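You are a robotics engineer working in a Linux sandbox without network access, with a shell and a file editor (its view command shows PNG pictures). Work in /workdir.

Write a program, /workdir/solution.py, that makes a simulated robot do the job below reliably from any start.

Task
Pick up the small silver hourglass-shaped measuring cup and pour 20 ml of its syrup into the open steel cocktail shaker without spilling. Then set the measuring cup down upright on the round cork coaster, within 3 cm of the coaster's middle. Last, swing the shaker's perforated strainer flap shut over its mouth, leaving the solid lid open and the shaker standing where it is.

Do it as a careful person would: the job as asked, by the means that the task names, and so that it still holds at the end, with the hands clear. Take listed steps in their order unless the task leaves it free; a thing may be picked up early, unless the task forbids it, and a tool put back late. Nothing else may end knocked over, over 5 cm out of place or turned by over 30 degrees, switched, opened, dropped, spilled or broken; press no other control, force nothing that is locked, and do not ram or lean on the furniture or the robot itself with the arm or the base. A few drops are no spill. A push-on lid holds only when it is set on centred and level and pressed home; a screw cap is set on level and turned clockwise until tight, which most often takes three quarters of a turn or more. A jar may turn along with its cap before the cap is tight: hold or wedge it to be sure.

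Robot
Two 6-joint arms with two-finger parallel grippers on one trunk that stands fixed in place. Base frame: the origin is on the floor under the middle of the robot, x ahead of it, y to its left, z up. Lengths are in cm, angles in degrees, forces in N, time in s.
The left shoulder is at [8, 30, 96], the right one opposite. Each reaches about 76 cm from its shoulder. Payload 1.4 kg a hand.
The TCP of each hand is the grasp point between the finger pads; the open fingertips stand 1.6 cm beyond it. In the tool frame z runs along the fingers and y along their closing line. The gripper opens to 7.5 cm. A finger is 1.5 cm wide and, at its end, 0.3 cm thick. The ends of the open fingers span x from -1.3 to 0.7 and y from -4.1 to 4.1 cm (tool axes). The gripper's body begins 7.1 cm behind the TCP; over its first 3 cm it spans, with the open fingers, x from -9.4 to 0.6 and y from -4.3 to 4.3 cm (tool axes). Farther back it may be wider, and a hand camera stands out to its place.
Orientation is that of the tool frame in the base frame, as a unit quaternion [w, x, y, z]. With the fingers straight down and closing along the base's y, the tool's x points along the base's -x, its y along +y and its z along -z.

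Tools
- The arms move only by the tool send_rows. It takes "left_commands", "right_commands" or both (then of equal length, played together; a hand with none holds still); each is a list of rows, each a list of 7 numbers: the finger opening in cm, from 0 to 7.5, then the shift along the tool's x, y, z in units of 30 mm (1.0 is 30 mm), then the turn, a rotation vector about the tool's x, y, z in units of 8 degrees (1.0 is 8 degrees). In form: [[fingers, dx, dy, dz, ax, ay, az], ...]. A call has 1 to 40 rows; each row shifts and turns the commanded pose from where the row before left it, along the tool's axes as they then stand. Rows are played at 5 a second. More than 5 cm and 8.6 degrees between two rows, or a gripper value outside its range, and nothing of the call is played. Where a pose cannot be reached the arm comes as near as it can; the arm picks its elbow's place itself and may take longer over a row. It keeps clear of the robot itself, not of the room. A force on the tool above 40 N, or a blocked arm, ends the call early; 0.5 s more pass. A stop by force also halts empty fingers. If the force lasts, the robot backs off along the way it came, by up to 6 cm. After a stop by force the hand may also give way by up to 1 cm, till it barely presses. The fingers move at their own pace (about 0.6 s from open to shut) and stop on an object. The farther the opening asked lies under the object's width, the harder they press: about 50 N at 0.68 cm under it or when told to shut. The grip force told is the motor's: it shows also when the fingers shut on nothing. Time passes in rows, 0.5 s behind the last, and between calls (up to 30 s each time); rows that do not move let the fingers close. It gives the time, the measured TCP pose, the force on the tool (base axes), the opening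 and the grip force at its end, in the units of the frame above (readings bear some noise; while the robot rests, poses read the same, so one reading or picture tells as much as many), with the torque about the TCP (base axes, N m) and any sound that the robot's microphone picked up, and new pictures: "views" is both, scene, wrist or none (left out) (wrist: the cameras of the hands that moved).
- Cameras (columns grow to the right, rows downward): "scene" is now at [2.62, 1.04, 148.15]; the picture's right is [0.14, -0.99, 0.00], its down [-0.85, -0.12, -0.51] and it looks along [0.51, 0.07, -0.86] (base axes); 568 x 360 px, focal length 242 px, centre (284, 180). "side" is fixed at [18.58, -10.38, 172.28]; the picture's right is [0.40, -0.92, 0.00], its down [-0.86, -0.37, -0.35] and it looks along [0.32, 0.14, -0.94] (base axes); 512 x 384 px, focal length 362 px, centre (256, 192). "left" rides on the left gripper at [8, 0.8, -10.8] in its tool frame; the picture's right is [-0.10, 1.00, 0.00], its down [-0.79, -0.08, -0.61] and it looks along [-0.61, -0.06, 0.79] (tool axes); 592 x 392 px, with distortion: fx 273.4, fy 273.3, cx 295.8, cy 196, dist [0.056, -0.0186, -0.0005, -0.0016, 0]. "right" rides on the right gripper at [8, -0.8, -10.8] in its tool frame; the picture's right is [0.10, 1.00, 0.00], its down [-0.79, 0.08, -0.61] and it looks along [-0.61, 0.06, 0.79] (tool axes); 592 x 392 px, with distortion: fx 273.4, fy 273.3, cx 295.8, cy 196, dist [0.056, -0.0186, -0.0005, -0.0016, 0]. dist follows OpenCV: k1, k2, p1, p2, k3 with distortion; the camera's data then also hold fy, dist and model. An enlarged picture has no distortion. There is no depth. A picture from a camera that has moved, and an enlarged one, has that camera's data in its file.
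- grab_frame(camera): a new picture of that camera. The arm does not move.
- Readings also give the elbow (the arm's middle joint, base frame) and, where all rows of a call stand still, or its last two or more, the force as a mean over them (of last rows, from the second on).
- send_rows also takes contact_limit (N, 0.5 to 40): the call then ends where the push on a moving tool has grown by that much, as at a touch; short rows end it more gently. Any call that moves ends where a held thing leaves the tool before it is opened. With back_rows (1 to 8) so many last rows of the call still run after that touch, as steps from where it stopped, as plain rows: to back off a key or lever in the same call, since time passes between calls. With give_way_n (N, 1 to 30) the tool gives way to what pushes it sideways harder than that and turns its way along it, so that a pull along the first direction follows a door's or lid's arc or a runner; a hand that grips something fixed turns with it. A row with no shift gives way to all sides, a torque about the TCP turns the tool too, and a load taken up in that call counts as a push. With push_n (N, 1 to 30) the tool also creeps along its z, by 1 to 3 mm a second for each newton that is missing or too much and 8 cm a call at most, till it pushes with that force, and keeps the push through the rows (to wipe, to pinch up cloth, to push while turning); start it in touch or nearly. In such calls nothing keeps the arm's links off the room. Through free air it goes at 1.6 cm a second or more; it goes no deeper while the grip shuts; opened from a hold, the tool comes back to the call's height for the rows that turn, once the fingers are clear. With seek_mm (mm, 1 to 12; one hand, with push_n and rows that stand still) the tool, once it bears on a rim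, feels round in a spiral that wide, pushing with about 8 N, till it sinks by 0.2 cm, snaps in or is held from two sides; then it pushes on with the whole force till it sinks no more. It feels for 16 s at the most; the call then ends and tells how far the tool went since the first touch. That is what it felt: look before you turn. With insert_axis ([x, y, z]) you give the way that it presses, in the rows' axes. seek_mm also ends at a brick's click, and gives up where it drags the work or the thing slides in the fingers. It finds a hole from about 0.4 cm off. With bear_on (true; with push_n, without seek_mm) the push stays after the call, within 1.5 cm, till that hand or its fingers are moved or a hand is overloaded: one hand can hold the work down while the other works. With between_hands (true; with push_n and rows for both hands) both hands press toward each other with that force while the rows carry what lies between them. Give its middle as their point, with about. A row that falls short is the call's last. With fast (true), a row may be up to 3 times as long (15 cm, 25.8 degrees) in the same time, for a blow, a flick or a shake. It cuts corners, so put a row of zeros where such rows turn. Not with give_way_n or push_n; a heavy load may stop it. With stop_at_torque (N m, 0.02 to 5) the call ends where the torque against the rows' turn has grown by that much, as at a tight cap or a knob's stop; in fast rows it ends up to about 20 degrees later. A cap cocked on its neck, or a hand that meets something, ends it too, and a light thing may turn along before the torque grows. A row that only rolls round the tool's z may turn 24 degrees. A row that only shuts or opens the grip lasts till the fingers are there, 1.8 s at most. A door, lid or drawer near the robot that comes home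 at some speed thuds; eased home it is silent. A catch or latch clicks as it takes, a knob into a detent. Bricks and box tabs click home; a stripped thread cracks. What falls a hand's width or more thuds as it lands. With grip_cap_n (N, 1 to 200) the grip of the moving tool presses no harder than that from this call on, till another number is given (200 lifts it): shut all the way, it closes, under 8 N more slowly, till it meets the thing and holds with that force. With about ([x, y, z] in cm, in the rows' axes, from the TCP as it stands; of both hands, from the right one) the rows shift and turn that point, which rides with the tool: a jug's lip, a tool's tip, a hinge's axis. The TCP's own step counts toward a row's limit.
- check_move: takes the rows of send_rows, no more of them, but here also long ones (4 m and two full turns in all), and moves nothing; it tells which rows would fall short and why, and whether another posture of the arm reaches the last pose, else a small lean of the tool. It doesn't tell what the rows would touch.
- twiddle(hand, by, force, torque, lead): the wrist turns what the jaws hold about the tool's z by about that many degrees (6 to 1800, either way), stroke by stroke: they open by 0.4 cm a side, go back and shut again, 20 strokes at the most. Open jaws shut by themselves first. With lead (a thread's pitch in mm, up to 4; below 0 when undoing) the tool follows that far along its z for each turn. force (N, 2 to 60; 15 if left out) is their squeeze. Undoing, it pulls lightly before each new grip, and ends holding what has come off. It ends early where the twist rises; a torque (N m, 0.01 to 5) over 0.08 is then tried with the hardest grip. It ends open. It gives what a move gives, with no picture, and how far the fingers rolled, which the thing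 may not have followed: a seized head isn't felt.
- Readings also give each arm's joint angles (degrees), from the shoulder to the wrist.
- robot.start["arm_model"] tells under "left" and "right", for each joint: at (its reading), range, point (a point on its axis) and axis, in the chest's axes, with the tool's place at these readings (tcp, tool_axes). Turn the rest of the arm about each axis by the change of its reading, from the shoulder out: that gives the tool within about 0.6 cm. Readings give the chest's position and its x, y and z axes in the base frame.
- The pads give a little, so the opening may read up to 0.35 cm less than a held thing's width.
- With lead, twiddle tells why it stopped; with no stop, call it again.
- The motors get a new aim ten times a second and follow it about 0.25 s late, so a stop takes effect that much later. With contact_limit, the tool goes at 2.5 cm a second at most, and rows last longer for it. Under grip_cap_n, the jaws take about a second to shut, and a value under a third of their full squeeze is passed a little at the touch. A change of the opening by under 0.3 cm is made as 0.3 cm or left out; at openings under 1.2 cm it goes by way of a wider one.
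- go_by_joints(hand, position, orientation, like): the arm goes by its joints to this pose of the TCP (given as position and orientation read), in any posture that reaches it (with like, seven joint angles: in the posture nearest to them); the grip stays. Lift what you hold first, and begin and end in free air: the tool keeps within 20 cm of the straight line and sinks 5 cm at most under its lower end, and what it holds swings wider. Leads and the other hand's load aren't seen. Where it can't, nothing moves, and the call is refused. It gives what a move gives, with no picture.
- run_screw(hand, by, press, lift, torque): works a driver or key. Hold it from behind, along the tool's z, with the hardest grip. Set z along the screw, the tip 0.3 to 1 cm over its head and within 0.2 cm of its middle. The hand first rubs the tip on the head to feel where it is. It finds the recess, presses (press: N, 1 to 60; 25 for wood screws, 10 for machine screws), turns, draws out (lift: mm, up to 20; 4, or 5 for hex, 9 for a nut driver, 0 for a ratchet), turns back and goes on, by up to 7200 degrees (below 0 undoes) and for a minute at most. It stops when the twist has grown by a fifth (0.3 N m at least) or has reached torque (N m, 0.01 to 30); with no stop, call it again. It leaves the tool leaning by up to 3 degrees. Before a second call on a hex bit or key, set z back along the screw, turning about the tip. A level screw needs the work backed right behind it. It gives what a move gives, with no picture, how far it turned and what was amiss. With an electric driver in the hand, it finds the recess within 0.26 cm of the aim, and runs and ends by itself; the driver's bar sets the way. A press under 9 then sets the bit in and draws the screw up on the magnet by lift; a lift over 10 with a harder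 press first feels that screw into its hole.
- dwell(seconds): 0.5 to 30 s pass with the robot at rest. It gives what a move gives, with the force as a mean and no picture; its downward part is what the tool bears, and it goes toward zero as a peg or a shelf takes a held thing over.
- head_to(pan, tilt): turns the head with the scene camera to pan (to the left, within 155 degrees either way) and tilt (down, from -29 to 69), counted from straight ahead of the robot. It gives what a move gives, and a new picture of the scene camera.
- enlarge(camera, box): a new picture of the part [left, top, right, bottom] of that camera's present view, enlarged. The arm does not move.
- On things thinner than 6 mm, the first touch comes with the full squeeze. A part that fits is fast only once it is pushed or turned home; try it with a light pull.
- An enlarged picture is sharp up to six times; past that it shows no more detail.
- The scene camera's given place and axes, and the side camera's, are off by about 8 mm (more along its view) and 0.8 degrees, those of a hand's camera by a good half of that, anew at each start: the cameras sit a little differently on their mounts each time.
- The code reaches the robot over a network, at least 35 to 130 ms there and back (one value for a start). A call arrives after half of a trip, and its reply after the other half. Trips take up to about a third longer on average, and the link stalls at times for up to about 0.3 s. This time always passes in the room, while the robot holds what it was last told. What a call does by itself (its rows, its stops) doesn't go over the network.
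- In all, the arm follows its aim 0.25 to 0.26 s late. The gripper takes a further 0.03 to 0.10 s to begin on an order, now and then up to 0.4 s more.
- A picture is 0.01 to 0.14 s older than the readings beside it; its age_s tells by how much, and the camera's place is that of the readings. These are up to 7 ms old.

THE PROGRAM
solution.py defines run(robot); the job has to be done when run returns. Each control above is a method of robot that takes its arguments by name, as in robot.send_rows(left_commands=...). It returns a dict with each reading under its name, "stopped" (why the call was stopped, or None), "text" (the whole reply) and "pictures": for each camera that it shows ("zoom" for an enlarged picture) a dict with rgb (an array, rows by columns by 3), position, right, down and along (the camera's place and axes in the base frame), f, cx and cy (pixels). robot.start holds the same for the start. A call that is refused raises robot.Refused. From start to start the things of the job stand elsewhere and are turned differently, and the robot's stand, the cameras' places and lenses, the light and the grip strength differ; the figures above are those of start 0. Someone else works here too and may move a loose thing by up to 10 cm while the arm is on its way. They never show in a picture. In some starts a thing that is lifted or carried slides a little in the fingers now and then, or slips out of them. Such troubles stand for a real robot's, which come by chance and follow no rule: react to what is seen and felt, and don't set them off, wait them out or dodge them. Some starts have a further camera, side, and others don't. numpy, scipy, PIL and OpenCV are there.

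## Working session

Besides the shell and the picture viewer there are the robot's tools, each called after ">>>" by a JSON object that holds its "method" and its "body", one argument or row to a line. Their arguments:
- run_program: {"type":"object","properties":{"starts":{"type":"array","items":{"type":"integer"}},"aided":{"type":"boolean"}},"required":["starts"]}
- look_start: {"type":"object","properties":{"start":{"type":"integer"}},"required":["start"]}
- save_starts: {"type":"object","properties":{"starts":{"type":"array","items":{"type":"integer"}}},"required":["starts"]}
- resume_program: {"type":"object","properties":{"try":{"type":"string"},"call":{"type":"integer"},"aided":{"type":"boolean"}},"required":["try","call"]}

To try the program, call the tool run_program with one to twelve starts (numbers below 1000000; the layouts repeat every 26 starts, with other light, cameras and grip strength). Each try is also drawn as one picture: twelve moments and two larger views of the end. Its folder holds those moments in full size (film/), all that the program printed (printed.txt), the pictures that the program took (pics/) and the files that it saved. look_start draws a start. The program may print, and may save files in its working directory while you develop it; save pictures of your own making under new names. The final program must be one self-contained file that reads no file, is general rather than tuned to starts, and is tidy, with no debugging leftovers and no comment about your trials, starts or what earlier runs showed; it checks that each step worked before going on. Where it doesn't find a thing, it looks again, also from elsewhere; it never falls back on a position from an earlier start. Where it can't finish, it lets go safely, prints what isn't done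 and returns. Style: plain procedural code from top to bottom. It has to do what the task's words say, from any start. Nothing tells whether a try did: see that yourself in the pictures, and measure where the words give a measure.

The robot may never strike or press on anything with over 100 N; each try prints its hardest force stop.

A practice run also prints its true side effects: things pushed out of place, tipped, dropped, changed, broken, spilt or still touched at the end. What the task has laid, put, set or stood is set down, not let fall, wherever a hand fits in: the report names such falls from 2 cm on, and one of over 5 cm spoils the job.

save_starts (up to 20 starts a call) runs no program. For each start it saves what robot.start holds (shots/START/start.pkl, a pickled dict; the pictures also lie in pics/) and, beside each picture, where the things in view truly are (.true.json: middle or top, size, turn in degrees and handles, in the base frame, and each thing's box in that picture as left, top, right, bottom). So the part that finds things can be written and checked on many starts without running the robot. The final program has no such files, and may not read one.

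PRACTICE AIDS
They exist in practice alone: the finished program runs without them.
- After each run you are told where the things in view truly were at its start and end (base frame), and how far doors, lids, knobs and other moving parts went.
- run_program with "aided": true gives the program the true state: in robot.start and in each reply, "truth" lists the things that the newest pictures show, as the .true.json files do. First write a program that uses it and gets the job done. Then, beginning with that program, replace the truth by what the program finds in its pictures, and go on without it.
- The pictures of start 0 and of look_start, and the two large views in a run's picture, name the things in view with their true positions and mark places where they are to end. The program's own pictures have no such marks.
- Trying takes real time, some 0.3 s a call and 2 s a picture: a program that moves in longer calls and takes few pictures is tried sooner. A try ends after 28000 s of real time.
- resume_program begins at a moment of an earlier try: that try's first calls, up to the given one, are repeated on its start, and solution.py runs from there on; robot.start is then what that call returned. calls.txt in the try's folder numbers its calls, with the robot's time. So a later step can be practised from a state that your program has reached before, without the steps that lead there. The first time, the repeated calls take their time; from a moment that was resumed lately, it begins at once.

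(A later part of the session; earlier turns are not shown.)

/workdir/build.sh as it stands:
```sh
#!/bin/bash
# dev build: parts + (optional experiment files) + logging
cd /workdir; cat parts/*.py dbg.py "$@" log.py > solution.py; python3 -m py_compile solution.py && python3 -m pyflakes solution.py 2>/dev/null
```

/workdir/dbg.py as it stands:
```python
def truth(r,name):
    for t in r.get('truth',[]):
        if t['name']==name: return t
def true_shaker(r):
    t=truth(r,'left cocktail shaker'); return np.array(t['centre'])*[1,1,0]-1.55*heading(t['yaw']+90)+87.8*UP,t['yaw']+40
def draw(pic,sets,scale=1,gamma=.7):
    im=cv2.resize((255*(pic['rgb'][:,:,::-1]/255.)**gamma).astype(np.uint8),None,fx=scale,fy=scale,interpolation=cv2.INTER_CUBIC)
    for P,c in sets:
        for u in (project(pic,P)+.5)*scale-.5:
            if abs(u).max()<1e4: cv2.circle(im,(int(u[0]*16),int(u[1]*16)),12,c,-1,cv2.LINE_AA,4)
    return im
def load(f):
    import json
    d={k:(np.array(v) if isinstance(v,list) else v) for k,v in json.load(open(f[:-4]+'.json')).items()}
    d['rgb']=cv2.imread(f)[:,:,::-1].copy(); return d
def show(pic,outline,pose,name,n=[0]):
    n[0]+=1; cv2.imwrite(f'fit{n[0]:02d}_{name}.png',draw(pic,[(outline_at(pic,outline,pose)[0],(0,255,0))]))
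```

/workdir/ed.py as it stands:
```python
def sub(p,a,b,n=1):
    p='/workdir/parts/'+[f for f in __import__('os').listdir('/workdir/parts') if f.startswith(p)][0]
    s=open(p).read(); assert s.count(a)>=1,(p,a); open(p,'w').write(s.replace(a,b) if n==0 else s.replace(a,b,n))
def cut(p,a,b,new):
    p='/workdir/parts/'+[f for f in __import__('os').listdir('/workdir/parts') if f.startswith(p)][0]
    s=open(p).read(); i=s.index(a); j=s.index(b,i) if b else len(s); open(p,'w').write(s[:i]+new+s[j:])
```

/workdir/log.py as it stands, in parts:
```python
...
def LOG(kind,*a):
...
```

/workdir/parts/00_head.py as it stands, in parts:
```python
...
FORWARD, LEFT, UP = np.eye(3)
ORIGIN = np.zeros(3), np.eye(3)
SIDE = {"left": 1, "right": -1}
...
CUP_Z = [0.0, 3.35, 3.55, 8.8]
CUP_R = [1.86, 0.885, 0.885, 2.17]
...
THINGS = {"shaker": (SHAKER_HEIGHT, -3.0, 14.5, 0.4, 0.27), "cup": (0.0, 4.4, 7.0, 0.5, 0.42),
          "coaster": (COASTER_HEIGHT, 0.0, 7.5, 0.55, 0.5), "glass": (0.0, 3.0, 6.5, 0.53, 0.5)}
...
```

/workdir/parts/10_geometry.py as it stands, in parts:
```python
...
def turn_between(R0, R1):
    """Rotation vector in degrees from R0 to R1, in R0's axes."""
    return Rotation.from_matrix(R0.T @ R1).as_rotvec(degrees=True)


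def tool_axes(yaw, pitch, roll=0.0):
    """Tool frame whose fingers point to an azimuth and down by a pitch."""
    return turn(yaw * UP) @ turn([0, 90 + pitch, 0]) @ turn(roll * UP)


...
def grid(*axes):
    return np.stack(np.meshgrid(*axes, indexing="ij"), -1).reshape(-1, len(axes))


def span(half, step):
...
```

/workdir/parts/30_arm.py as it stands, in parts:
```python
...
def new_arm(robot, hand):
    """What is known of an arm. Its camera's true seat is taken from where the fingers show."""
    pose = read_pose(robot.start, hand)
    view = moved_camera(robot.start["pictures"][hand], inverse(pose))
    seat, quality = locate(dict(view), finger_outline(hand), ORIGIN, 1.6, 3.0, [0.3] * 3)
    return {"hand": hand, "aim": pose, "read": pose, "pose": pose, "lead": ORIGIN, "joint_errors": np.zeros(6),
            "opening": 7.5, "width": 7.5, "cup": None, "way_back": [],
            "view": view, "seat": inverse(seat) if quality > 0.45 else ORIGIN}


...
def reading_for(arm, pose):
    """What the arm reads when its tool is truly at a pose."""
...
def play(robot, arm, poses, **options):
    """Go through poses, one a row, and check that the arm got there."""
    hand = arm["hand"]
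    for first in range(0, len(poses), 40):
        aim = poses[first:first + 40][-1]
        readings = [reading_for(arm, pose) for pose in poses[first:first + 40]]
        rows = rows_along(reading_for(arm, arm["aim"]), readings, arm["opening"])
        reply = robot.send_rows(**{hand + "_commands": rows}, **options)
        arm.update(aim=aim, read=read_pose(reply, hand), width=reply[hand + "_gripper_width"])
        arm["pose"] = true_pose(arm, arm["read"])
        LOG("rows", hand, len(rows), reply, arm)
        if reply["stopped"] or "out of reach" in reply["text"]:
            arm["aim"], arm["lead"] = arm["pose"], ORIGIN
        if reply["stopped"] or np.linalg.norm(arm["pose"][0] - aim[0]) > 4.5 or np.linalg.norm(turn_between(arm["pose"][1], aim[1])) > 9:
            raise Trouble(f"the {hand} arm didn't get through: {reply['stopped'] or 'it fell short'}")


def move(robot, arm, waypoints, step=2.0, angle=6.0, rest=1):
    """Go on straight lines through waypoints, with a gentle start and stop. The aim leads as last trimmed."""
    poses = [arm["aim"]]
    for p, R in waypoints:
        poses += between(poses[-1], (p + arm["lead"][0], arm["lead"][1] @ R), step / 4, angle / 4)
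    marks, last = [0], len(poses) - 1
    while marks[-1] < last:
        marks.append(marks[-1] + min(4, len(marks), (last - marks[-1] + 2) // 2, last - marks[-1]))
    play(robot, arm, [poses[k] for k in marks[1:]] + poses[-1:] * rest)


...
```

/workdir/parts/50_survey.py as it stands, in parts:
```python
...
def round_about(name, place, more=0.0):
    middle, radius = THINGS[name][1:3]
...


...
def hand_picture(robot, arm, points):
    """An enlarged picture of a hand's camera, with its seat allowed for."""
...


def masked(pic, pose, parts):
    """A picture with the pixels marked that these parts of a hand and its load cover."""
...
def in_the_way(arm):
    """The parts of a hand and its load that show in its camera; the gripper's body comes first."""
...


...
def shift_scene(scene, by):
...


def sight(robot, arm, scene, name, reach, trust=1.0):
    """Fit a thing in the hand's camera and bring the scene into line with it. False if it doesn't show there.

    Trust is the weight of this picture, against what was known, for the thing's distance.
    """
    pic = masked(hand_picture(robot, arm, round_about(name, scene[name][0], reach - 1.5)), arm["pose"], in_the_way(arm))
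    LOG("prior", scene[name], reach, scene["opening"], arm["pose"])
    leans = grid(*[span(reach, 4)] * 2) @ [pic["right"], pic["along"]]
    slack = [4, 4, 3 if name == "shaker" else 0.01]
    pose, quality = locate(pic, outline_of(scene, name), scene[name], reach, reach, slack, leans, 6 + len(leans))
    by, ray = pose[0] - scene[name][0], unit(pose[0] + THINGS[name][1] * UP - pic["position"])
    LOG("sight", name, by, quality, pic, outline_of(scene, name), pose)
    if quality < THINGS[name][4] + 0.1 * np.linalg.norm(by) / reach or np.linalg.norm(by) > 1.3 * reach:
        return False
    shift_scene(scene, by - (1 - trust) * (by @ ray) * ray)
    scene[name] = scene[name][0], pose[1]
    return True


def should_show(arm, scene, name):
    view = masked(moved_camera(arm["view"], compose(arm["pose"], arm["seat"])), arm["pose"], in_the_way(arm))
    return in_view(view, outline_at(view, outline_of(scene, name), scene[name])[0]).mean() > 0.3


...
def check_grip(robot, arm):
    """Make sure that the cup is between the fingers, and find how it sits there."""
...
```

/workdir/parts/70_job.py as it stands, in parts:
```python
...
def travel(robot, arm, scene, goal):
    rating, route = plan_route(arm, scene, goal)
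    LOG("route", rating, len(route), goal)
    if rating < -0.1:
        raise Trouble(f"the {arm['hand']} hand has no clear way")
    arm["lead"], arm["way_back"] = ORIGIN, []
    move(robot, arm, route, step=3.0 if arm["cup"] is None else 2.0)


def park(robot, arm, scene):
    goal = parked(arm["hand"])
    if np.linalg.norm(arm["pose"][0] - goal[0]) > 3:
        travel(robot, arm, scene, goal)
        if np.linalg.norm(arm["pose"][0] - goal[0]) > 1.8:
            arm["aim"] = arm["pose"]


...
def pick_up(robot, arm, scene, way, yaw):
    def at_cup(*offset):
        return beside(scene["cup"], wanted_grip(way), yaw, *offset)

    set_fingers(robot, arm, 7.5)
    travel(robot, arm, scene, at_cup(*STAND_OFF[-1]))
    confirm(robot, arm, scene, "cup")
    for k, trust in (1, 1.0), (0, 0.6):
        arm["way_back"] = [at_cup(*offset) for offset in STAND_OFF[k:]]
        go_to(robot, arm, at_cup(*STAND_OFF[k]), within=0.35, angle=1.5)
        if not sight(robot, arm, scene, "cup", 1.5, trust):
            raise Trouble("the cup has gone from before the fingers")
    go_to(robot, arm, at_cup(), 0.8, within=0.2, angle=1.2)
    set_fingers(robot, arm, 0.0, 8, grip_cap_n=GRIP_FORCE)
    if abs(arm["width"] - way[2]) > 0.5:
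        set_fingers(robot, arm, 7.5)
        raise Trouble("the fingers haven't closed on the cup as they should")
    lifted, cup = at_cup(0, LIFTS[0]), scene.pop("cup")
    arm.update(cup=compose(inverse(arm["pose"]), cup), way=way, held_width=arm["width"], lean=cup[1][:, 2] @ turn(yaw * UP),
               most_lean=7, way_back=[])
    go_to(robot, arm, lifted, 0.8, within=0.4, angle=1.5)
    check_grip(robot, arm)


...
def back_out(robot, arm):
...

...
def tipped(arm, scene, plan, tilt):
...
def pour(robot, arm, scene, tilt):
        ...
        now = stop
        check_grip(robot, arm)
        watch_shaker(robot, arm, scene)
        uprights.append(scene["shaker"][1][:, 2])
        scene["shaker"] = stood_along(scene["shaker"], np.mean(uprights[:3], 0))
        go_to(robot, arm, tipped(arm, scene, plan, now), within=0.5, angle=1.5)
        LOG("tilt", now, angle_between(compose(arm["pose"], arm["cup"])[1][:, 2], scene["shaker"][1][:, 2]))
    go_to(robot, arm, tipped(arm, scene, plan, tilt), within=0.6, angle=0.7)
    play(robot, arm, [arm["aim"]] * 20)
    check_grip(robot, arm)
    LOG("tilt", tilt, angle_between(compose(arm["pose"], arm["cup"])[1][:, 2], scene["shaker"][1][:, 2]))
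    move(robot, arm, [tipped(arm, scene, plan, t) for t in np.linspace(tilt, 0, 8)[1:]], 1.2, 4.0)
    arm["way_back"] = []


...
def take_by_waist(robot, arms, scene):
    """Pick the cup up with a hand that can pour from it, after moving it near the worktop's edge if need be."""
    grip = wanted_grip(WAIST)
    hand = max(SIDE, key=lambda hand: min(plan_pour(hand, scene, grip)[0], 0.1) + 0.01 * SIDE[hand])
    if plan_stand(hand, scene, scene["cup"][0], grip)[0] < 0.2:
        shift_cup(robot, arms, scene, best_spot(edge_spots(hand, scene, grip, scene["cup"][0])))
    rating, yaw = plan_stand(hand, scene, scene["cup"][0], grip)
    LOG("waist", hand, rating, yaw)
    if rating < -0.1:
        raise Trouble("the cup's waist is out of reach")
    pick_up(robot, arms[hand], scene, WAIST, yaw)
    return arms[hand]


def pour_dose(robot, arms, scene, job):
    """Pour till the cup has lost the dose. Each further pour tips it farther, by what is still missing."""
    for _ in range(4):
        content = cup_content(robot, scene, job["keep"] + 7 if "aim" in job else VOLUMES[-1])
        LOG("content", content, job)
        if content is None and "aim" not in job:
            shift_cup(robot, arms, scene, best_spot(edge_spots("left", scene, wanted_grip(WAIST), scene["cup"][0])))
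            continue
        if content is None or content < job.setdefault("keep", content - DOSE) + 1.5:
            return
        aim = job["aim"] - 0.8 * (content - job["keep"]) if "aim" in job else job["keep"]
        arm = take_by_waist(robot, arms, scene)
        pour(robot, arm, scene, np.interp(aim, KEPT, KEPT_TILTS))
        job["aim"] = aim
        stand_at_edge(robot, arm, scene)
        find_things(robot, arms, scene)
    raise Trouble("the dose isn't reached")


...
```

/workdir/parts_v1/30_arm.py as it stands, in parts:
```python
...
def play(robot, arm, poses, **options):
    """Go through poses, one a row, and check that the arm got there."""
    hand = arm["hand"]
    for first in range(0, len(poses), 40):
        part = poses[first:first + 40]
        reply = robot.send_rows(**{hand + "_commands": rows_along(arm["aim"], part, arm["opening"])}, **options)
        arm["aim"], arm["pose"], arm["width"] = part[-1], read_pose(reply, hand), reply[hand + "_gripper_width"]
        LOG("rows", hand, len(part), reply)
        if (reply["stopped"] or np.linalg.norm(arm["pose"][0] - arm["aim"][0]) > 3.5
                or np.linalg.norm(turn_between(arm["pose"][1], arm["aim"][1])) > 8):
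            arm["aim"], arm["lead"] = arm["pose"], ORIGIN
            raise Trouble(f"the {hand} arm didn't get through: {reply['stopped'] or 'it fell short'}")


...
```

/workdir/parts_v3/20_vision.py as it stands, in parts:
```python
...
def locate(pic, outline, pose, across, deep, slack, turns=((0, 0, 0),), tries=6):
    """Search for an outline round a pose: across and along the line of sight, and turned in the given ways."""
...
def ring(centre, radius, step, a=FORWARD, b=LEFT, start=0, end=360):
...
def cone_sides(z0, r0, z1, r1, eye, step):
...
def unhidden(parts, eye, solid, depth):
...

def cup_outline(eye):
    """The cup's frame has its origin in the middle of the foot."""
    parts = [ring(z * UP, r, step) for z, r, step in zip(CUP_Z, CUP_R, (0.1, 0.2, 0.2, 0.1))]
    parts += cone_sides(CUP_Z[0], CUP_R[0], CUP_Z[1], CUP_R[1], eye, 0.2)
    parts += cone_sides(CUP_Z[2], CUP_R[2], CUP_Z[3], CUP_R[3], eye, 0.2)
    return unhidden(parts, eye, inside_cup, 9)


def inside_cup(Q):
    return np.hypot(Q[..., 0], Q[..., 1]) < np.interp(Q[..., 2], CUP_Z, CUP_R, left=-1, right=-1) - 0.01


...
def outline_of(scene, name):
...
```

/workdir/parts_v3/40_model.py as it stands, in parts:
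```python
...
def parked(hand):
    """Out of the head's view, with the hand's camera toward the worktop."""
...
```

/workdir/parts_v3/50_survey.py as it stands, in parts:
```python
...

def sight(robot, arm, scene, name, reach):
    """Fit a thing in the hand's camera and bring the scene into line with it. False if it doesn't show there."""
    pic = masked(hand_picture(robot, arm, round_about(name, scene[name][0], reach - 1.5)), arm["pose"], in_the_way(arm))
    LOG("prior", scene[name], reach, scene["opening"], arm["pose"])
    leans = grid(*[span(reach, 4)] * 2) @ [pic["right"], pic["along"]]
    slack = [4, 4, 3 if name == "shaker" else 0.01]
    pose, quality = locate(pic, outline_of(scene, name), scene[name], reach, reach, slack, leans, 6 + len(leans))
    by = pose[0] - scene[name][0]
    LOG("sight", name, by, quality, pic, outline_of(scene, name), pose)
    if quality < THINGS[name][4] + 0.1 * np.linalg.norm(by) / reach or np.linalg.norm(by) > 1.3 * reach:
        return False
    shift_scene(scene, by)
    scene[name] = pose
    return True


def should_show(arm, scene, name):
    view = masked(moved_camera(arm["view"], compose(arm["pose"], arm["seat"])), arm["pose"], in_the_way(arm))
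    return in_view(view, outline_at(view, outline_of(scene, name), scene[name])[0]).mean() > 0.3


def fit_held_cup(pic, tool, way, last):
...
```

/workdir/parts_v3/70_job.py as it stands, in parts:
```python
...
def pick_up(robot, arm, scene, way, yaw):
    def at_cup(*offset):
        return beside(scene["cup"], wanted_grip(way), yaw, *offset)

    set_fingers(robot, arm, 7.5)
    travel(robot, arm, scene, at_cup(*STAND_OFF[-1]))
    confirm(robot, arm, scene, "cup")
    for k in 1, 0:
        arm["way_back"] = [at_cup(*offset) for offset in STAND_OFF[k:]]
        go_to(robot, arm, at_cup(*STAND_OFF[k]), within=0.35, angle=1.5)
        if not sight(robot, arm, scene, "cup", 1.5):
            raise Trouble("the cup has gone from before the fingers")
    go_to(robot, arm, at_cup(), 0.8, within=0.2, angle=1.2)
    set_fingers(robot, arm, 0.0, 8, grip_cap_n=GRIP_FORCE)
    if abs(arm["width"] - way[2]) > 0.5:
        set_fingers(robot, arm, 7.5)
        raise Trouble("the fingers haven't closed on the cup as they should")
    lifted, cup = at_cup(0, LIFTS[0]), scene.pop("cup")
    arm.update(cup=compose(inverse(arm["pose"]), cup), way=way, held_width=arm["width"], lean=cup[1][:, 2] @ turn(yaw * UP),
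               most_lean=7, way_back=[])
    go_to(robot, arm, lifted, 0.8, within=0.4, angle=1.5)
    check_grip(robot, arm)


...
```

```bash
cd /workdir; grep -v "true cup\| survey " runs/027_start2023/log.txt | awk '/ opening /{p=1} p' | cut -c1-200 | head -40; grep " survey shaker" runs/027_start2023/log.txt | cut -c1-70; cd runs/027_start2023; ls film
```

```text
189 opening 102.00 0.55 lean [-0.18 -0.18] #33
202 rows r 6 [ 29.8 -35.   95.9] lag [-0.2  0.  -0.1] lead [0. 0. 0.] F [ 0.3  0.9 -0.3] w 0.00 q [-26. -19.   0. 128.  54.  57. -60.] 
202 route 1.00 1 [ 57.46   2.11 101.33] z[ 0.21  0.77 -0.6 ]
207 rows r 19 [ 57.4   1.8 101.7] lag [-0.1 -0.3  0.3] lead [0. 0. 0.] F [-9.3 -3.7 -3.8] w 0.00 q [ 25.  42.   0.  53.  42.  51. -84.] 
207 sight shaker [ 0.03 -0.18  0.51] 0.71 lean [-0.16 -0.79] #34
207 push right 0.17 0.00 [0.61 0.66 0.8  0.96 1.   1.   1.   1.   1.   1.   1.   1.   1.  ] ['b510', 'b510', 'b510', 'b510', 'b510', 'b510', 'b510', 'b510', 'b510', 'b510', 'b510']
207 route 0.60 1 [57.14  1.3  95.82] z[ 0.01  0.8  -0.6 ]
215 rows r 6 [57.   1.3 96.3] lag [-0.2 -0.   0.5] lead [0. 0. 0.] F [-4.5 -0.9 -0.1] w 0.00 q [  22.   51.    0.   47.   53.   41. -104.] 
216 rows r 2 [57.   1.2 95.9] lag [-0.2 -0.1  0.4] lead [ 0.1  0.  -0.4] F [-14.9  -4.   -3.4] w 0.00 q [  22.   52.    0.   46.   54.   41. -105.] 
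216 sight shaker [ 0.01 -0.06 -0.05] 0.66 lean [-0.13 -0.78] #35
220 rows r 11 [57.2  6.  92.3] lag [-0.1 -0.1  0.6] lead [ 0.1  0.  -0.4] F [-7.8 -3.7 -0.9] w 0.00 q [ 26.  58.   0.  44.  46.  42. -99.] 
221 rows r 6 [55.9  5.8 91.3] lag [ 0.3 -0.2 -0.3] lead [ 0.1  0.  -0.4] F [7.2 2.6 1.5] w 0.00 q [ 26.  53.   0.  55.  40.  43. -98.] 
223 rows r 3 [55.5  5.9 91.4] lag [ 0.2 -0.2 -0.8] lead [-0.2  0.1  0.2] F [6.8 3.1 0.3] w 0.00 q [ 27.  52.   0.  56.  39.  43. -98.] 
224 rows r 2 [55.3  5.8 91.7] lag [ 0.1 -0.3 -1. ] lead [-0.2  0.2  0.7] F [-3.2 -2.  -2.1] w 0.00 q [ 27.  52.   0.  56.  40.  44. -98.] 
225 rows r 2 [55.4  5.8 92.2] lag [ 0.  -0.4 -0.8] lead [-0.1  0.3  1. ] F [-4.2 -2.1 -2.4] w 0.00 q [ 27.  52.   0.  55.  41.  44. -98.] 
226 rows r 6 [54.2  5.5 93.2] lag [ 0.1 -0.2 -0.9] lead [-0.1  0.3  1. ] F [ 7.3  1.7 -0.2] w 0.00 q [ 27.  48.   0.  60.  40.  44. -98.] 
228 rows r 6 [52.4  4.7 94. ] lag [ 0.1 -0.2 -0.8] lead [-0.1  0.3  1. ] F [ 5.6  0.9 -0.7] w 0.00 q [ 27.  42.   0.  68.  37.  44. -98.] 
230 rows r 6 [50.6  3.8 94.1] lag [ 0.3 -0.2 -0.6] lead [-0.1  0.3  1. ] F [4.9 0.4 1.2] w 0.00 q [ 27.  36.   0.  78.  33.  44. -97.] 
231 rows r 2 [50.5  3.8 94.1] lag [ 0.4 -0.2 -0.4] lead [-0.3  0.2  0.7] F [5.  1.6 0.1] w 0.00 q [ 28.  36.   0.  78.  32.  44. -97.] 
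232 rows r 2 [50.4  3.7 93.9] lag [ 0.4 -0.2 -0.4] lead [-0.3  0.2  0.4] F [6.  1.7 0.1] w 0.00 q [ 28.  36.   0.  79.  31.  44. -97.] 
234 rows r 6 [48.8  3.1 93.4] lag [ 0.3 -0.2 -0.5] lead [-0.3  0.2  0.4] F [ 6.   1.7 -0.5] w 0.00 q [ 28.  32.   0.  87.  27.  44. -97.] 
236 rows r 6 [47.5  2.6 92.7] lag [ 0.3 -0.1 -0.4] lead [-0.3  0.2  0.4] F [ 5.4  1.  -0.7] w 0.00 q [ 28.  29.   0.  93.  23.  44. -96.] 
238 rows r 5 [46.9  2.4 92.1] lag [ 0.4 -0.1 -0.3] lead [-0.3  0.2  0.4] F [ 5.2  0.5 -0.6] w 0.00 q [ 28.  28.   0.  96.  21.  44. -96.] 
239 rows r 4 [46.3  2.1 91.5] lag [ 0.2 -0.2 -0.5] lead [-0.3  0.2  0.4] F [5.3 0.2 0.5] w 0.00 q [ 28.  28.   0.  98.  20.  44. -96.] 
240 rows r 4 [46.   2.  91.1] lag [ 0.2 -0.1 -0.2] lead [-0.3  0.2  0.4] F [ 4.3  1.5 -0.2] w 0.00 q [ 28.  27.   0. 100.  18.  44. -96.] 
242 rows r 4 [45.8  2.  90.5] lag [ 0.2 -0.  -0.2] lead [-0.3  0.2  0.4] F [ 3.8  2.  -0.3] w 0.00 q [ 28.  27.   0. 102.  16.  44. -96.] 
243 rows r 2 [45.8  1.9 90.5] lag [0.2 0.1 0. ] lead [-0.3  0.1  0.2] F [1.3 0.7 0.8] w 0.00 q [ 28.  27.   0. 102.  16.  44. -96.] 
244 rows r 4 [45.8  1.9 90.2] lag [0.3 0.1 0.5] lead [-0.3  0.1  0.2] F [1.2 0.9 1.4] w 0.00 q [ 28.  27.   0. 102.  15.  44. -96.] 
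246 rows r 3 [45.8  1.9 90.1] lag [0.3 0.2 0.9] lead [-0.3 -0.1 -0.4] F [-1.4 -0.8  2. ] w 0.00 q [ 28.  27.   0. 102.  15.  44. -96.] 
247 rows r 2 [45.6  1.8 89.3] lag [0.1 0.2 0.6] lead [-0.3 -0.2 -0.8] F [-2.1 -0.2  0.5] w 0.00 q [ 28.  28.   0. 102.  16.  44. -96.] 
248 rows r 2 [45.6  1.7 89.1] lag [0.2 0.2 0.7] lead [-0.3 -0.2 -0.8] F [-2.1 -0.1  2.4] w 0.00 q [ 28.  28.   0. 102.  16.  44. -96.] 
249 rows r 2 [45.6  1.7 88.9] lag [0.2 0.1 0.8] lead [-0.3 -0.2 -0.8] F [-0.6  0.1  1.7] w 0.00 q [ 28.  29.   0. 102.  16.  44. -96.] 
250 rows r 2 [45.6  1.8 88.7] lag [0.2 0.2 0.9] lead [-0.3 -0.2 -0.8] F [-0.2  0.4  1.4] w 0.00 q [ 28.  29.   0. 102.  15.  44. -96.]  heard: thud
251 rows r 2 [45.7  1.9 88.6] lag [0.3 0.3 1.1] lead [-0.3 -0.2 -0.8] F [-1.2 -0.4  1.9] w 0.00 q [ 28.  29.   0. 103.  14.  44. -96.] 
252 rows r 2 [45.8  1.9 88.6] lag [0.4 0.3 1.4] lead [-0.3 -0.2 -0.8] F [ 0.4 -0.4  3.3] w 0.00 q [ 28.  29.   0. 103.  13.  44. -96.] 
253 rows r 2 [46.   2.  88.5] lag [0.5 0.4 1.6] lead [-0.3 -0.2 -0.8] F [-1.1 -0.6  3. ] w 0.00 q [ 28.  29.   0. 103.  12.  44. -96.] 
253 pressed [-0.26 -0.44 -0.62 -0.83 -0.89 -0.94 -1.04]
254 rows r 2 [45.9  2.  88.6] lag [0.5 0.4 0.6] lead [-0.3 -0.2 -0.8] F [-0.2  0.5 -1.1] w 0.00 q [ 28.  29.   0. 103.  13.  44. -96.] 
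257 rows r 14 [45.3  1.5 95.5] lag [-0.1 -0.1 -0.9] lead [-0.3 -0.2 -0.8] F [ 2.4  1.3 -2.2] w 0.00 q [ 28.  24.   0.  93.  32.  44. -96.] 
257 route 0.92 1 [ 30. -35.  96.] z[ 0.44  0.37 -0.82]
7 survey shaker [47.67  2.9  87.8 ] 0.74
7 survey shaker [47.67  2.91 87.8 ] 0.74
22 survey shaker [47.67  2.91 87.8 ] 0.74
51 survey shaker [46.31  2.61 88.33] 0.56
62 survey shaker [46.42 -8.72 88.34] 0.16
62 survey shaker [33.21  7.54 88.34] 0.18
73 survey shaker [29.55  3.89 88.19] 0.13
73 survey shaker [36.77  9.41 88.19] 0.11
81 survey shaker [ 47.52 -10.71  88.08] 0.11
81 survey shaker [51.62 -4.65 88.08] 0.08
86 survey shaker [50.   -4.13 87.84] 0.13
86 survey shaker [42.36 -2.9  87.84] 0.14
106 survey shaker [46.55  3.51 87.85] 0.50
130 survey shaker [46.58  3.52 87.85] 0.72
137 survey shaker [46.58  3.52 87.85] 0.69
159 survey shaker [45.85  3.11 87.57] 0.73
189 survey shaker [45.85  3.11 87.57] 0.74
207 survey shaker [45.84  3.11 87.57] 0.71
216 survey shaker [45.88  2.93 88.08] 0.71
00_0s.png
01_10s.png
02_30s.png
03_60s.png
04_81s.png
05_100s.png
06_111s.png
07_131s.png
08_155s.png
09_184s.png
10_227s.png
11_262s.png
```

```bash
cd /workdir; cat > t62.py <<'E'
import glob,gzip,pickle,sys,re
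for d in sorted(sum((glob.glob('runs/%s'%a) for a in sys.argv[1:]),[])):
    last=None; out=[]
    for f in sorted(glob.glob(d+'/*.pkl.gz'),key=lambda f:int(re.search(r'(\d+)\.pkl',f)[1])):
        *_,tr,t=pickle.load(gzip.open(f)); s=tr.get('left cocktail shaker')
        if s:
            k=(*s['centre'][:2],s['yaw'])
            if k!=last: out.append('%s@%.0f %s'%(f.split('/')[-1][:-7],t or 0,k)); last=k
    print(d,*out,sep='\n   ')
E
python3 t62.py 027_start2023 027_start717 027_start4; grep -v "true cup\| survey " runs/027_start2023/log.txt | awk '$1>=44 && $1<=100' | cut -c1-200 | head -50
```

```text
runs/027_start2023
   calibrate01@7 (46.6, 4.2, -17.0)
   opening36@262 (45.9, 4.4, -24.0)
runs/027_start4
   calibrate01@7 (65.3, 7.3, -169.0)
   opening49@330 (65.3, 7.3, -171.0)
runs/027_start717
   calibrate01@7 (65.1, 13.5, -18.0)
   opening42@275 (65.0, 13.3, -16.0)
51 rows l 30 [40.8 -9.8 87.6] lag [ 0.  -0.2  0.3] lead [0. 0. 0.] F [-0.9 -0.7  0.6] w 2.66 q [ 64.  45.   0.  86.  12. 156.  50.] 
51 grip [ 2.5  -0.07  0.47] z[-0.94  0.01 -0.33] 0.79 lean [-0.16  0.26] #10
51 sight shaker [0.06 0.25 0.01] 0.75 lean [-0.06  0.22] #11
51 pour 0.81 [26.11 90.   12.   11.   10.    9.   10.   11.   12.  ]
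51 route 0.46 3 [46.17 -0.34 94.07] z[ 0.85  0.41 -0.33]
60 rows l 13 [45.8 -0.5 93. ] lag [-0.3 -0.2 -1.1] lead [0. 0. 0.] F [ 2.  -5.4 -1.7] w 2.66 q [ 54.  39.   0.  81.  35. 158.  61.] 
60 grip [ 2.54 -0.02  0.48] z[-0.95  0.01 -0.33] 0.75 lean [ 1.97 -0.44] #12
62 rows l 8 [48.5 -1.3 93.2] lag [-0.2 -0.2 -0.9] lead [0. 0. 0.] F [ 1.9 -5.7 -0.6] w 2.66 q [ 51.  36.   0.  91.  11. 155.  61.] 
62 grip [ 2.55 -0.02  0.37] z[-0.94  0.   -0.33] 0.74 lean [-6.69 14.4 ] #13
62 sight shaker [ 0.03  0.07 -0.15] 0.68 lean [0.53 0.36] #14
66 rows l 2 [48.7 -1.1 92.9] lag [-0.3 -0.1 -1. ] lead [0. 0. 0.] F [ 2.7 -4.8 -1.4] w 2.66 q [ 51.  35.   0.  92.   9. 154.  61.] 
67 rows l 3 [48.8 -0.9 93.2] lag [-0.4  0.  -1.5] lead [0.2 0.  0.8] F [ 0.  -0.1 -3.4] w 2.66 q [ 51.  35.   0.  92.  11. 154.  62.] 
69 rows l 3 [48.9 -1.  93.7] lag [-0.4  0.  -1.6] lead [ 0.4 -0.   1.4] F [-0.7 -0.2 -3. ] w 2.66 q [ 51.  35.   0.  91.  11. 154.  62.] 
69 tilt 18.00 17.66
73 rows l 18 [49.7 -2.7 94.2] lag [-0.3 -0.1 -1.1] lead [ 0.4 -0.   1.4] F [ 2.9 -3.8 -1.8] w 2.66 q [ 50.  32.   0. 102. -14. 151.  69.] 
73 grip [2.63 0.01 0.27] z[-0.95  0.   -0.32] 0.72 lean [-15.45  33.44] #15
73 sight shaker [ 0.26  0.56 -0.11] 0.67 lean [ 0.49 -0.36] #16
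77 rows l 3 [50.2 -2.2 94.2] lag [-0.2 -0.2 -1.1] lead [ 0.4 -0.   1.4] F [ 2.5 -3.7 -1.5] w 2.66 q [ 50.  32.   0. 103. -15. 150.  69.] 
77 tilt 40 40.61
81 rows l 18 [50.6 -2.9 97.8] lag [-0.1 -0.2 -1.2] lead [ 0.4 -0.   1.4] F [ 1.7 -3.  -1.2] w 2.66 q [ 49.  30.   0. 109. -31. 148.  78.] 
81 grip [ 2.65 -0.02  0.32] z[-0.95  0.   -0.32] 0.75 lean [-22.36  45.1 ] #17
81 sight shaker [-0.08  0.08 -0.24] 0.66 lean [ 0.39 -0.74] #18
84 rows l 2 [50.5 -2.8 97.6] lag [-0.1 -0.2 -1.1] lead [ 0.4 -0.   1.4] F [ 2.7 -4.1 -2.2] w 2.66 q [ 49.  30.   0. 109. -31. 148.  78.] 
84 tilt 61.36 61.46
86 rows l 9 [50.6 -2.9 98.9] lag [-0.1 -0.2 -1.1] lead [ 0.4 -0.   1.4] F [ 2.5 -3.4 -1.7] w 2.66 q [ 49.  29.   0. 111. -36. 147.  80.] 
86 grip [ 2.6  -0.03  0.4 ] z[-0.95  0.01 -0.32] 0.74 lean [-23.27  47.83] #19
86 sight shaker [-0.   -0.08  0.01] 0.61 lean [ 0.85 -0.29] #20
89 rows l 2 [50.6 -2.9 98.9] lag [-0.  -0.1 -1.1] lead [ 0.4 -0.   1.4] F [ 2.  -2.3 -1.7] w 2.66 q [ 49.  29.   0. 111. -36. 147.  81.] 
89 tilt 67.86 68.23
90 rows l 3 [50.6 -3.  99.3] lag [ 0.  -0.2 -1. ] lead [ 0.4 -0.   1.4] F [ 1.6 -2.7 -1.1] w 2.66 q [ 49.  29.   0. 111. -37. 147.  81.] 
95 rows l 20 [50.6 -3.  99.3] lag [-0.  -0.2 -1. ] lead [ 0.4 -0.   1.4] F [ 2.  -2.5 -0.6] w 2.66 q [ 49.  29.   0. 111. -37. 147.  81.] 
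95 grip [ 2.57 -0.    0.41] z[-0.95  0.01 -0.33] 0.77 lean [-23.7   48.19] #21
95 tilt 69.36 69.68
100 rows l 21 [46.9  0.3 94.9] lag [ 0.   0.1 -0.1] lead [ 0.4 -0.   1.4] F [-1.5  6.2 -0.5] w 2.66 q [ 52.  36.   0.  83.  30. 158.  58.] 
100 edge 3.00 [ 46.6  -14.41  72.05]
100 route 0.87 3 [ 47.21 -14.37  81.61] z[ 0.93  0.17 -0.34]
```

```bash
cd /workdir; cat > e.py <<'E'
from ed import *
cut('20','def cup_outline(','def inside_cup(','''def cup_outline(eye, side_step=0.2):
    """The cup's frame has its origin in the middle of the foot."""
    parts = [ring(z * UP, r, step) for z, r, step in zip(CUP_Z, CUP_R, (0.08, 0.2, 0.2, 0.1))]
    parts += cone_sides(CUP_Z[0], CUP_R[0], CUP_Z[1], CUP_R[1], eye, side_step)
    parts += cone_sides(CUP_Z[2], CUP_R[2], CUP_Z[3], CUP_R[3], eye, side_step)
    return unhidden(parts, eye, inside_cup, 9)


'''.replace('0.08','0.1'))
cut('50','def sight(','def should_show(','''def sight(robot, arm, scene, name, reach):
    """Fit a thing in the hand's camera and bring the scene into line with it. False if it doesn't show there.

    The cup's sides count for little here: from close by, the reflections along them look like more sides.
    """
    pic = masked(hand_picture(robot, arm, round_about(name, scene[name][0], reach - 1.5)), arm["pose"], in_the_way(arm))
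    LOG("prior", scene[name], reach, scene["opening"], arm["pose"])
    outline = partial(cup_outline, side_step=0.7) if name == "cup" else outline_of(scene, name)
    leans = grid(*[span(reach, 4)] * 2) @ [pic["right"], pic["along"]]
    slack = [4, 4, 3 if name == "shaker" else 0.01]
    pose, quality = locate(pic, outline, scene[name], reach, reach, slack, leans, 6 + len(leans))
    by = pose[0] - scene[name][0]
    LOG("sight", name, by, quality, pic, outline, pose)
    if quality < THINGS[name][4] + 0.1 * np.linalg.norm(by) / reach or np.linalg.norm(by) > 1.3 * reach:
        return False
    shift_scene(scene, by)
    scene[name] = pose
    return True


''')
sub('70','for k, trust in (1, 1.0), (0, 0.6):','for k in 1, 0:')
sub('70','"cup", 1.5, trust)','"cup", 1.5)')
sub('70','''    move(robot, arm, [tipped(arm, scene, plan, t) for t in np.linspace(tilt, 0, 8)[1:]], 1.2, 4.0)
    arm["way_back"] = []
''','''    arm["way_back"] = [tipped(arm, scene, plan, t) for t in np.linspace(tilt, 0, 8)[1:]]
''')
sub('70','''    play(robot, arm, [arm["aim"]] * 20)
    check_grip(robot, arm)
''','''    play(robot, arm, [arm["aim"]] * 20)
    check_grip(robot, arm)
''')
sub('70','''        job["aim"] = aim
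''','''        job["aim"] = aim
        back_out(robot, arm)
''')
sub('70','grip)[0], 0.1) + 0.01','grip)[0], 0.45) + 0.01')
sub('30','''"way_back": [],
''','''"way_back": [], "adrift": False,
''')
sub('30','''arm["aim"], arm["lead"] = arm["pose"], ORIGIN
''','''arm.update(aim=arm["pose"], lead=ORIGIN, adrift=True)
''')
sub('30','''def move(robot''','''def regain_aim(robot, arm, reply):
    """After a stop or a pose out of reach, the arm's aim is known only roughly. In free air, set it anew."""
    hand, (position, axes) = arm["hand"], reading_for(arm, arm["aim"])
    x, y, z, w = Rotation.from_matrix(axes).as_quat().tolist()
    arm["adrift"] = False
    robot.go_by_joints(hand=hand, position=position.tolist(), orientation=[w, x, y, z], like=arm["joints"])
    play(robot, arm, [arm["aim"]])


def move(robot'''.replace(', reply)',')'))
sub('30','''width=reply[hand + "_gripper_width"])''','''width=reply[hand + "_gripper_width"], joints=reply[hand + "_joint angles"])''')
sub('70','''else 2.0)


def park''','''else 2.0)
    if arm["adrift"]:
        regain_aim(robot, arm)


def park''')
sub('70','''        if np.linalg.norm(arm["pose"][0] - goal[0]) > 1.8:
            arm["aim"] = arm["pose"]
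''','')
E
python3 e.py; ./build.sh
cat > x6.py <<'E'

def run(robot):
    arms = {hand: new_arm(robot, hand) for hand in SIDE}
    arm=arms['left']
    move(robot,arm,[(np.array([45,25,105.]),tool_axes(0,20))],step=3)
    for k in range(2):
        try:
            move(robot,arm,[(np.array([88,25,108.]),tool_axes(0,20))],step=3)
        except Trouble as t: print(t)
        move(robot,arm,[(np.array([45,25,105.]),tool_axes(0,20))],step=3)
        print('before',arm['pose'][0]-arm['aim'][0],turn_between(arm['pose'][1],arm['aim'][1]),arm['joints'],arm['adrift'])
        hand, (position, axes) = arm["hand"], reading_for(arm, arm["aim"])
        x, y, z, w = Rotation.from_matrix(axes).as_quat().tolist()
        r=robot.go_by_joints(hand=hand, position=position.tolist(), orientation=[w, x, y, z], like=arm["joints"]); print(r['text'][:900])
        play(robot, arm, [arm["aim"]])
        print('after',arm['pose'][0]-arm['aim'][0],turn_between(arm['pose'][1],arm['aim'][1]),arm['joints'])
        move(robot,arm,[parked('left')],step=3)
        print('parked',arm['pose'][0]-arm['aim'][0],turn_between(arm['pose'][1],arm['aim'][1]),arm['joints'])
E
./build.sh x6.py
```

```text
(no output)
```

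>>> {"method": "run_program", "body": {
  "starts": [13],
  "aided": true
}}

```text
start 13: the program ran to its end; ended at 27 s after 11 calls; force stops 0; side effects: none; picture: runs/028_start13/film.png
truly, at the start (base frame, cm): jigger middle [41.2, 11.0, 76.4], turned -128.0 degrees; left cocktail shaker middle [69.0, 3.0, 79.9], turned 19.0 degrees; coaster middle [42.1, -2.1, 72.3], turned 147.0 degrees; left cocktail shaker strainer middle [72.0, 5.7, 92.5], turned to 102.0 degrees (shut 0.0, open 104.0); shot glass middle [53.7, 25.4, 75.0], turned 45.0 degrees; glasswasher start button middle [50.9, -22.6, 64.1], slid to -0.0 (shut 0.0, open 0.2); glasswasher program dial middle [31.9, -4.9, 64.7], turned to 0.0 degrees (shut 0.0, open 240.0); left cocktail shaker lid middle [64.1, 3.5, 91.9], turned to 102.1 degrees (shut 0.0, open 104.0)
truly, at the end (base frame, cm): jigger middle [41.2, 11.0, 76.4], turned -128.0 degrees; left cocktail shaker middle [69.0, 3.0, 79.9], turned 19.0 degrees; coaster middle [42.1, -2.1, 72.3], turned 147.0 degrees; left cocktail shaker strainer middle [72.0, 5.7, 92.5], turned to 102.0 degrees (shut 0.0, open 104.0); glasswasher start button middle [50.9, -22.6, 64.1], slid to -0.0 (shut 0.0, open 0.2); shot glass middle [53.7, 25.4, 75.0], turned 45.0 degrees; glasswasher program dial middle [31.9, -4.9, 64.7], turned to 0.0 degrees (shut 0.0, open 240.0); left cocktail shaker lid middle [64.1, 3.5, 91.9], turned to 102.1 degrees (shut 0.0, open 104.0)
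truly, parts that move: left cocktail shaker strainer turns from 0 (shut) to 104 (open) degrees: 102 at the start, 102 to 102 on the way, 102 at the end; glasswasher start button slides from 0 (shut) to 2 (open) mm: -0 at the start, -0 to -0 on the way, -0 at the end; glasswasher program dial turns from 0 (shut) to 240 (open) degrees: 0 at the start, 0 to 0 on the way, 0 at the end; left cocktail shaker lid turns from 0 (shut) to 104 (open) degrees: 102.1 at the start, 102.1 to 102.1 on the way, 102.1 at the end; machine isolator switch turns from 0 (shut) to 90 (open) degrees: 90 at the start, 90 to 90 on the way, 90 at the end
the left arm didn't get through: it fell short
before [ 0.51  0.06 -0.12] [-0.13  1.29 -0.19] [11.0, -18.1, 0.0, 131.7, -4.6, 100.2, 3.4] True
time: 11.1
left_position: [45.01, 25.03, 104.52]
left_orientation: [0.574, 0.004, 0.819, 0.001]
left_contact_force: [0.5, 0.7, -3.1]
left_wrist_torque: [0.03, -0.03, -0.03]
left_gripper_width: 7.5
left_finger_force: 0.0
left_joint angles: [11.2, -18.6, 0.0, 131.7, -2.7, 100.4, 3.4]
left_elbow: [-0.3, 31.3, 120.98]
right_position: [39.65, -29.96, 88.44]
right_orientation: [-0.001, -0.002, 1.0, 0.003]
right_contact_force: [0.5, 0.1, 1.1]
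right_wrist_torque: [-0.02, -0.01, 0.02]
right_gripper_width: 7.5
right_finger_force: 0.0
right_joint angles: [-0.1, 26.8, 0.0, 93.3, 60.0, 89.7, -0.3]
right_elbow: [19.91, -29.99, 119.61]
chest position: [-0.0, 0.02, 96.0]
chest axes: [[1.0, 0.0, 0.0], [0.0, 1.0, 0.0], [0.0, 0.0, 1.0]]
head pan, tilt: [0.7, 50.6]
after [ 0.    0.1  -0.46] [ 0.03 -0.36 -0.16] [11.1, -18.6, 0.0, 131.4, -2.0, 100.5, 3.8]
parked [-0.11 -0.09 -0.11] [0.32 0.08 0.18] [-24.3, -18.1, 0.0, 126.4, 54.5, 58.9, -59.2]
the left arm didn't get through: it fell short
before [0.51 0.11 0.7 ] [-0.13  2.18 -0.19] [11.0, -18.7, 0.0, 131.0, -4.2, 100.5, 3.2] True
time: 23.0
left_position: [45.18, 25.06, 105.12]
left_orientation: [0.578, 0.004, 0.816, 0.001]
left_contact_force: [3.1, 0.6, -0.7]
left_wrist_torque: [-0.05, -0.11, -0.06]
left_gripper_width: 7.5
left_finger_force: 0.1
left_joint angles: [11.2, -18.7, 0.0, 131.0, -2.5, 100.4, 3.3]
left_elbow: [-0.42, 31.28, 121.0]
right_position: [39.65, -29.96, 88.44]
right_orientation: [-0.001, -0.002, 1.0, 0.003]
right_contact_force: [0.0, 0.1, 1.0]
right_wrist_torque: [-0.01, -0.02, 0.01]
right_gripper_width: 7.5
right_finger_force: 0.2
right_joint angles: [-0.1, 26.8, 0.0, 93.3, 60.0, 89.7, -0.3]
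right_elbow: [19.91, -29.99, 119.61]
chest position: [-0.0, 0.02, 96.0]
chest axes: [[1.0, 0.0, 0.0], [0.0, 1.0, 0.0], [0.0, 0.0, 1.0]]
head pan, tilt: [0.7, 50.6]
after [0.18 0.06 0.11] [-0.17  0.62 -0.44] [11.2, -18.7, 0.0, 131.0, -2.5, 100.4, 3.3]
parked [ 0.    0.11 -0.2 ] [-0.13 -0.13  0.21] [-24.6, -17.2, 0.0, 125.8, 54.8, 58.9, -59.8]
real 38 s
```

```bash
cd /workdir; ./build.sh; cat > final.sh <<'E'
#!/bin/bash
# clean build: parts without logging
cd /workdir; cat parts/*.py | grep -v '^ *LOG(' | grep -v '^ *global DBG' > solution.py; python3 -m py_compile solution.py; grep -n "LOG\|DBG" solution.py; wc -l solution.py
E
chmod +x final.sh; python3 -c "
for s in (533,3113,3269,3326,211,4000,4111,4222,4333,4444,4555,4666): print(s,s%26,end='; ')"
```

```text
533 13; 3113 19; 3269 19; 3326 24; 211 3; 4000 22; 4111 3; 4222 10; 4333 17; 4444 24; 4555 5; 4666 12; 
```

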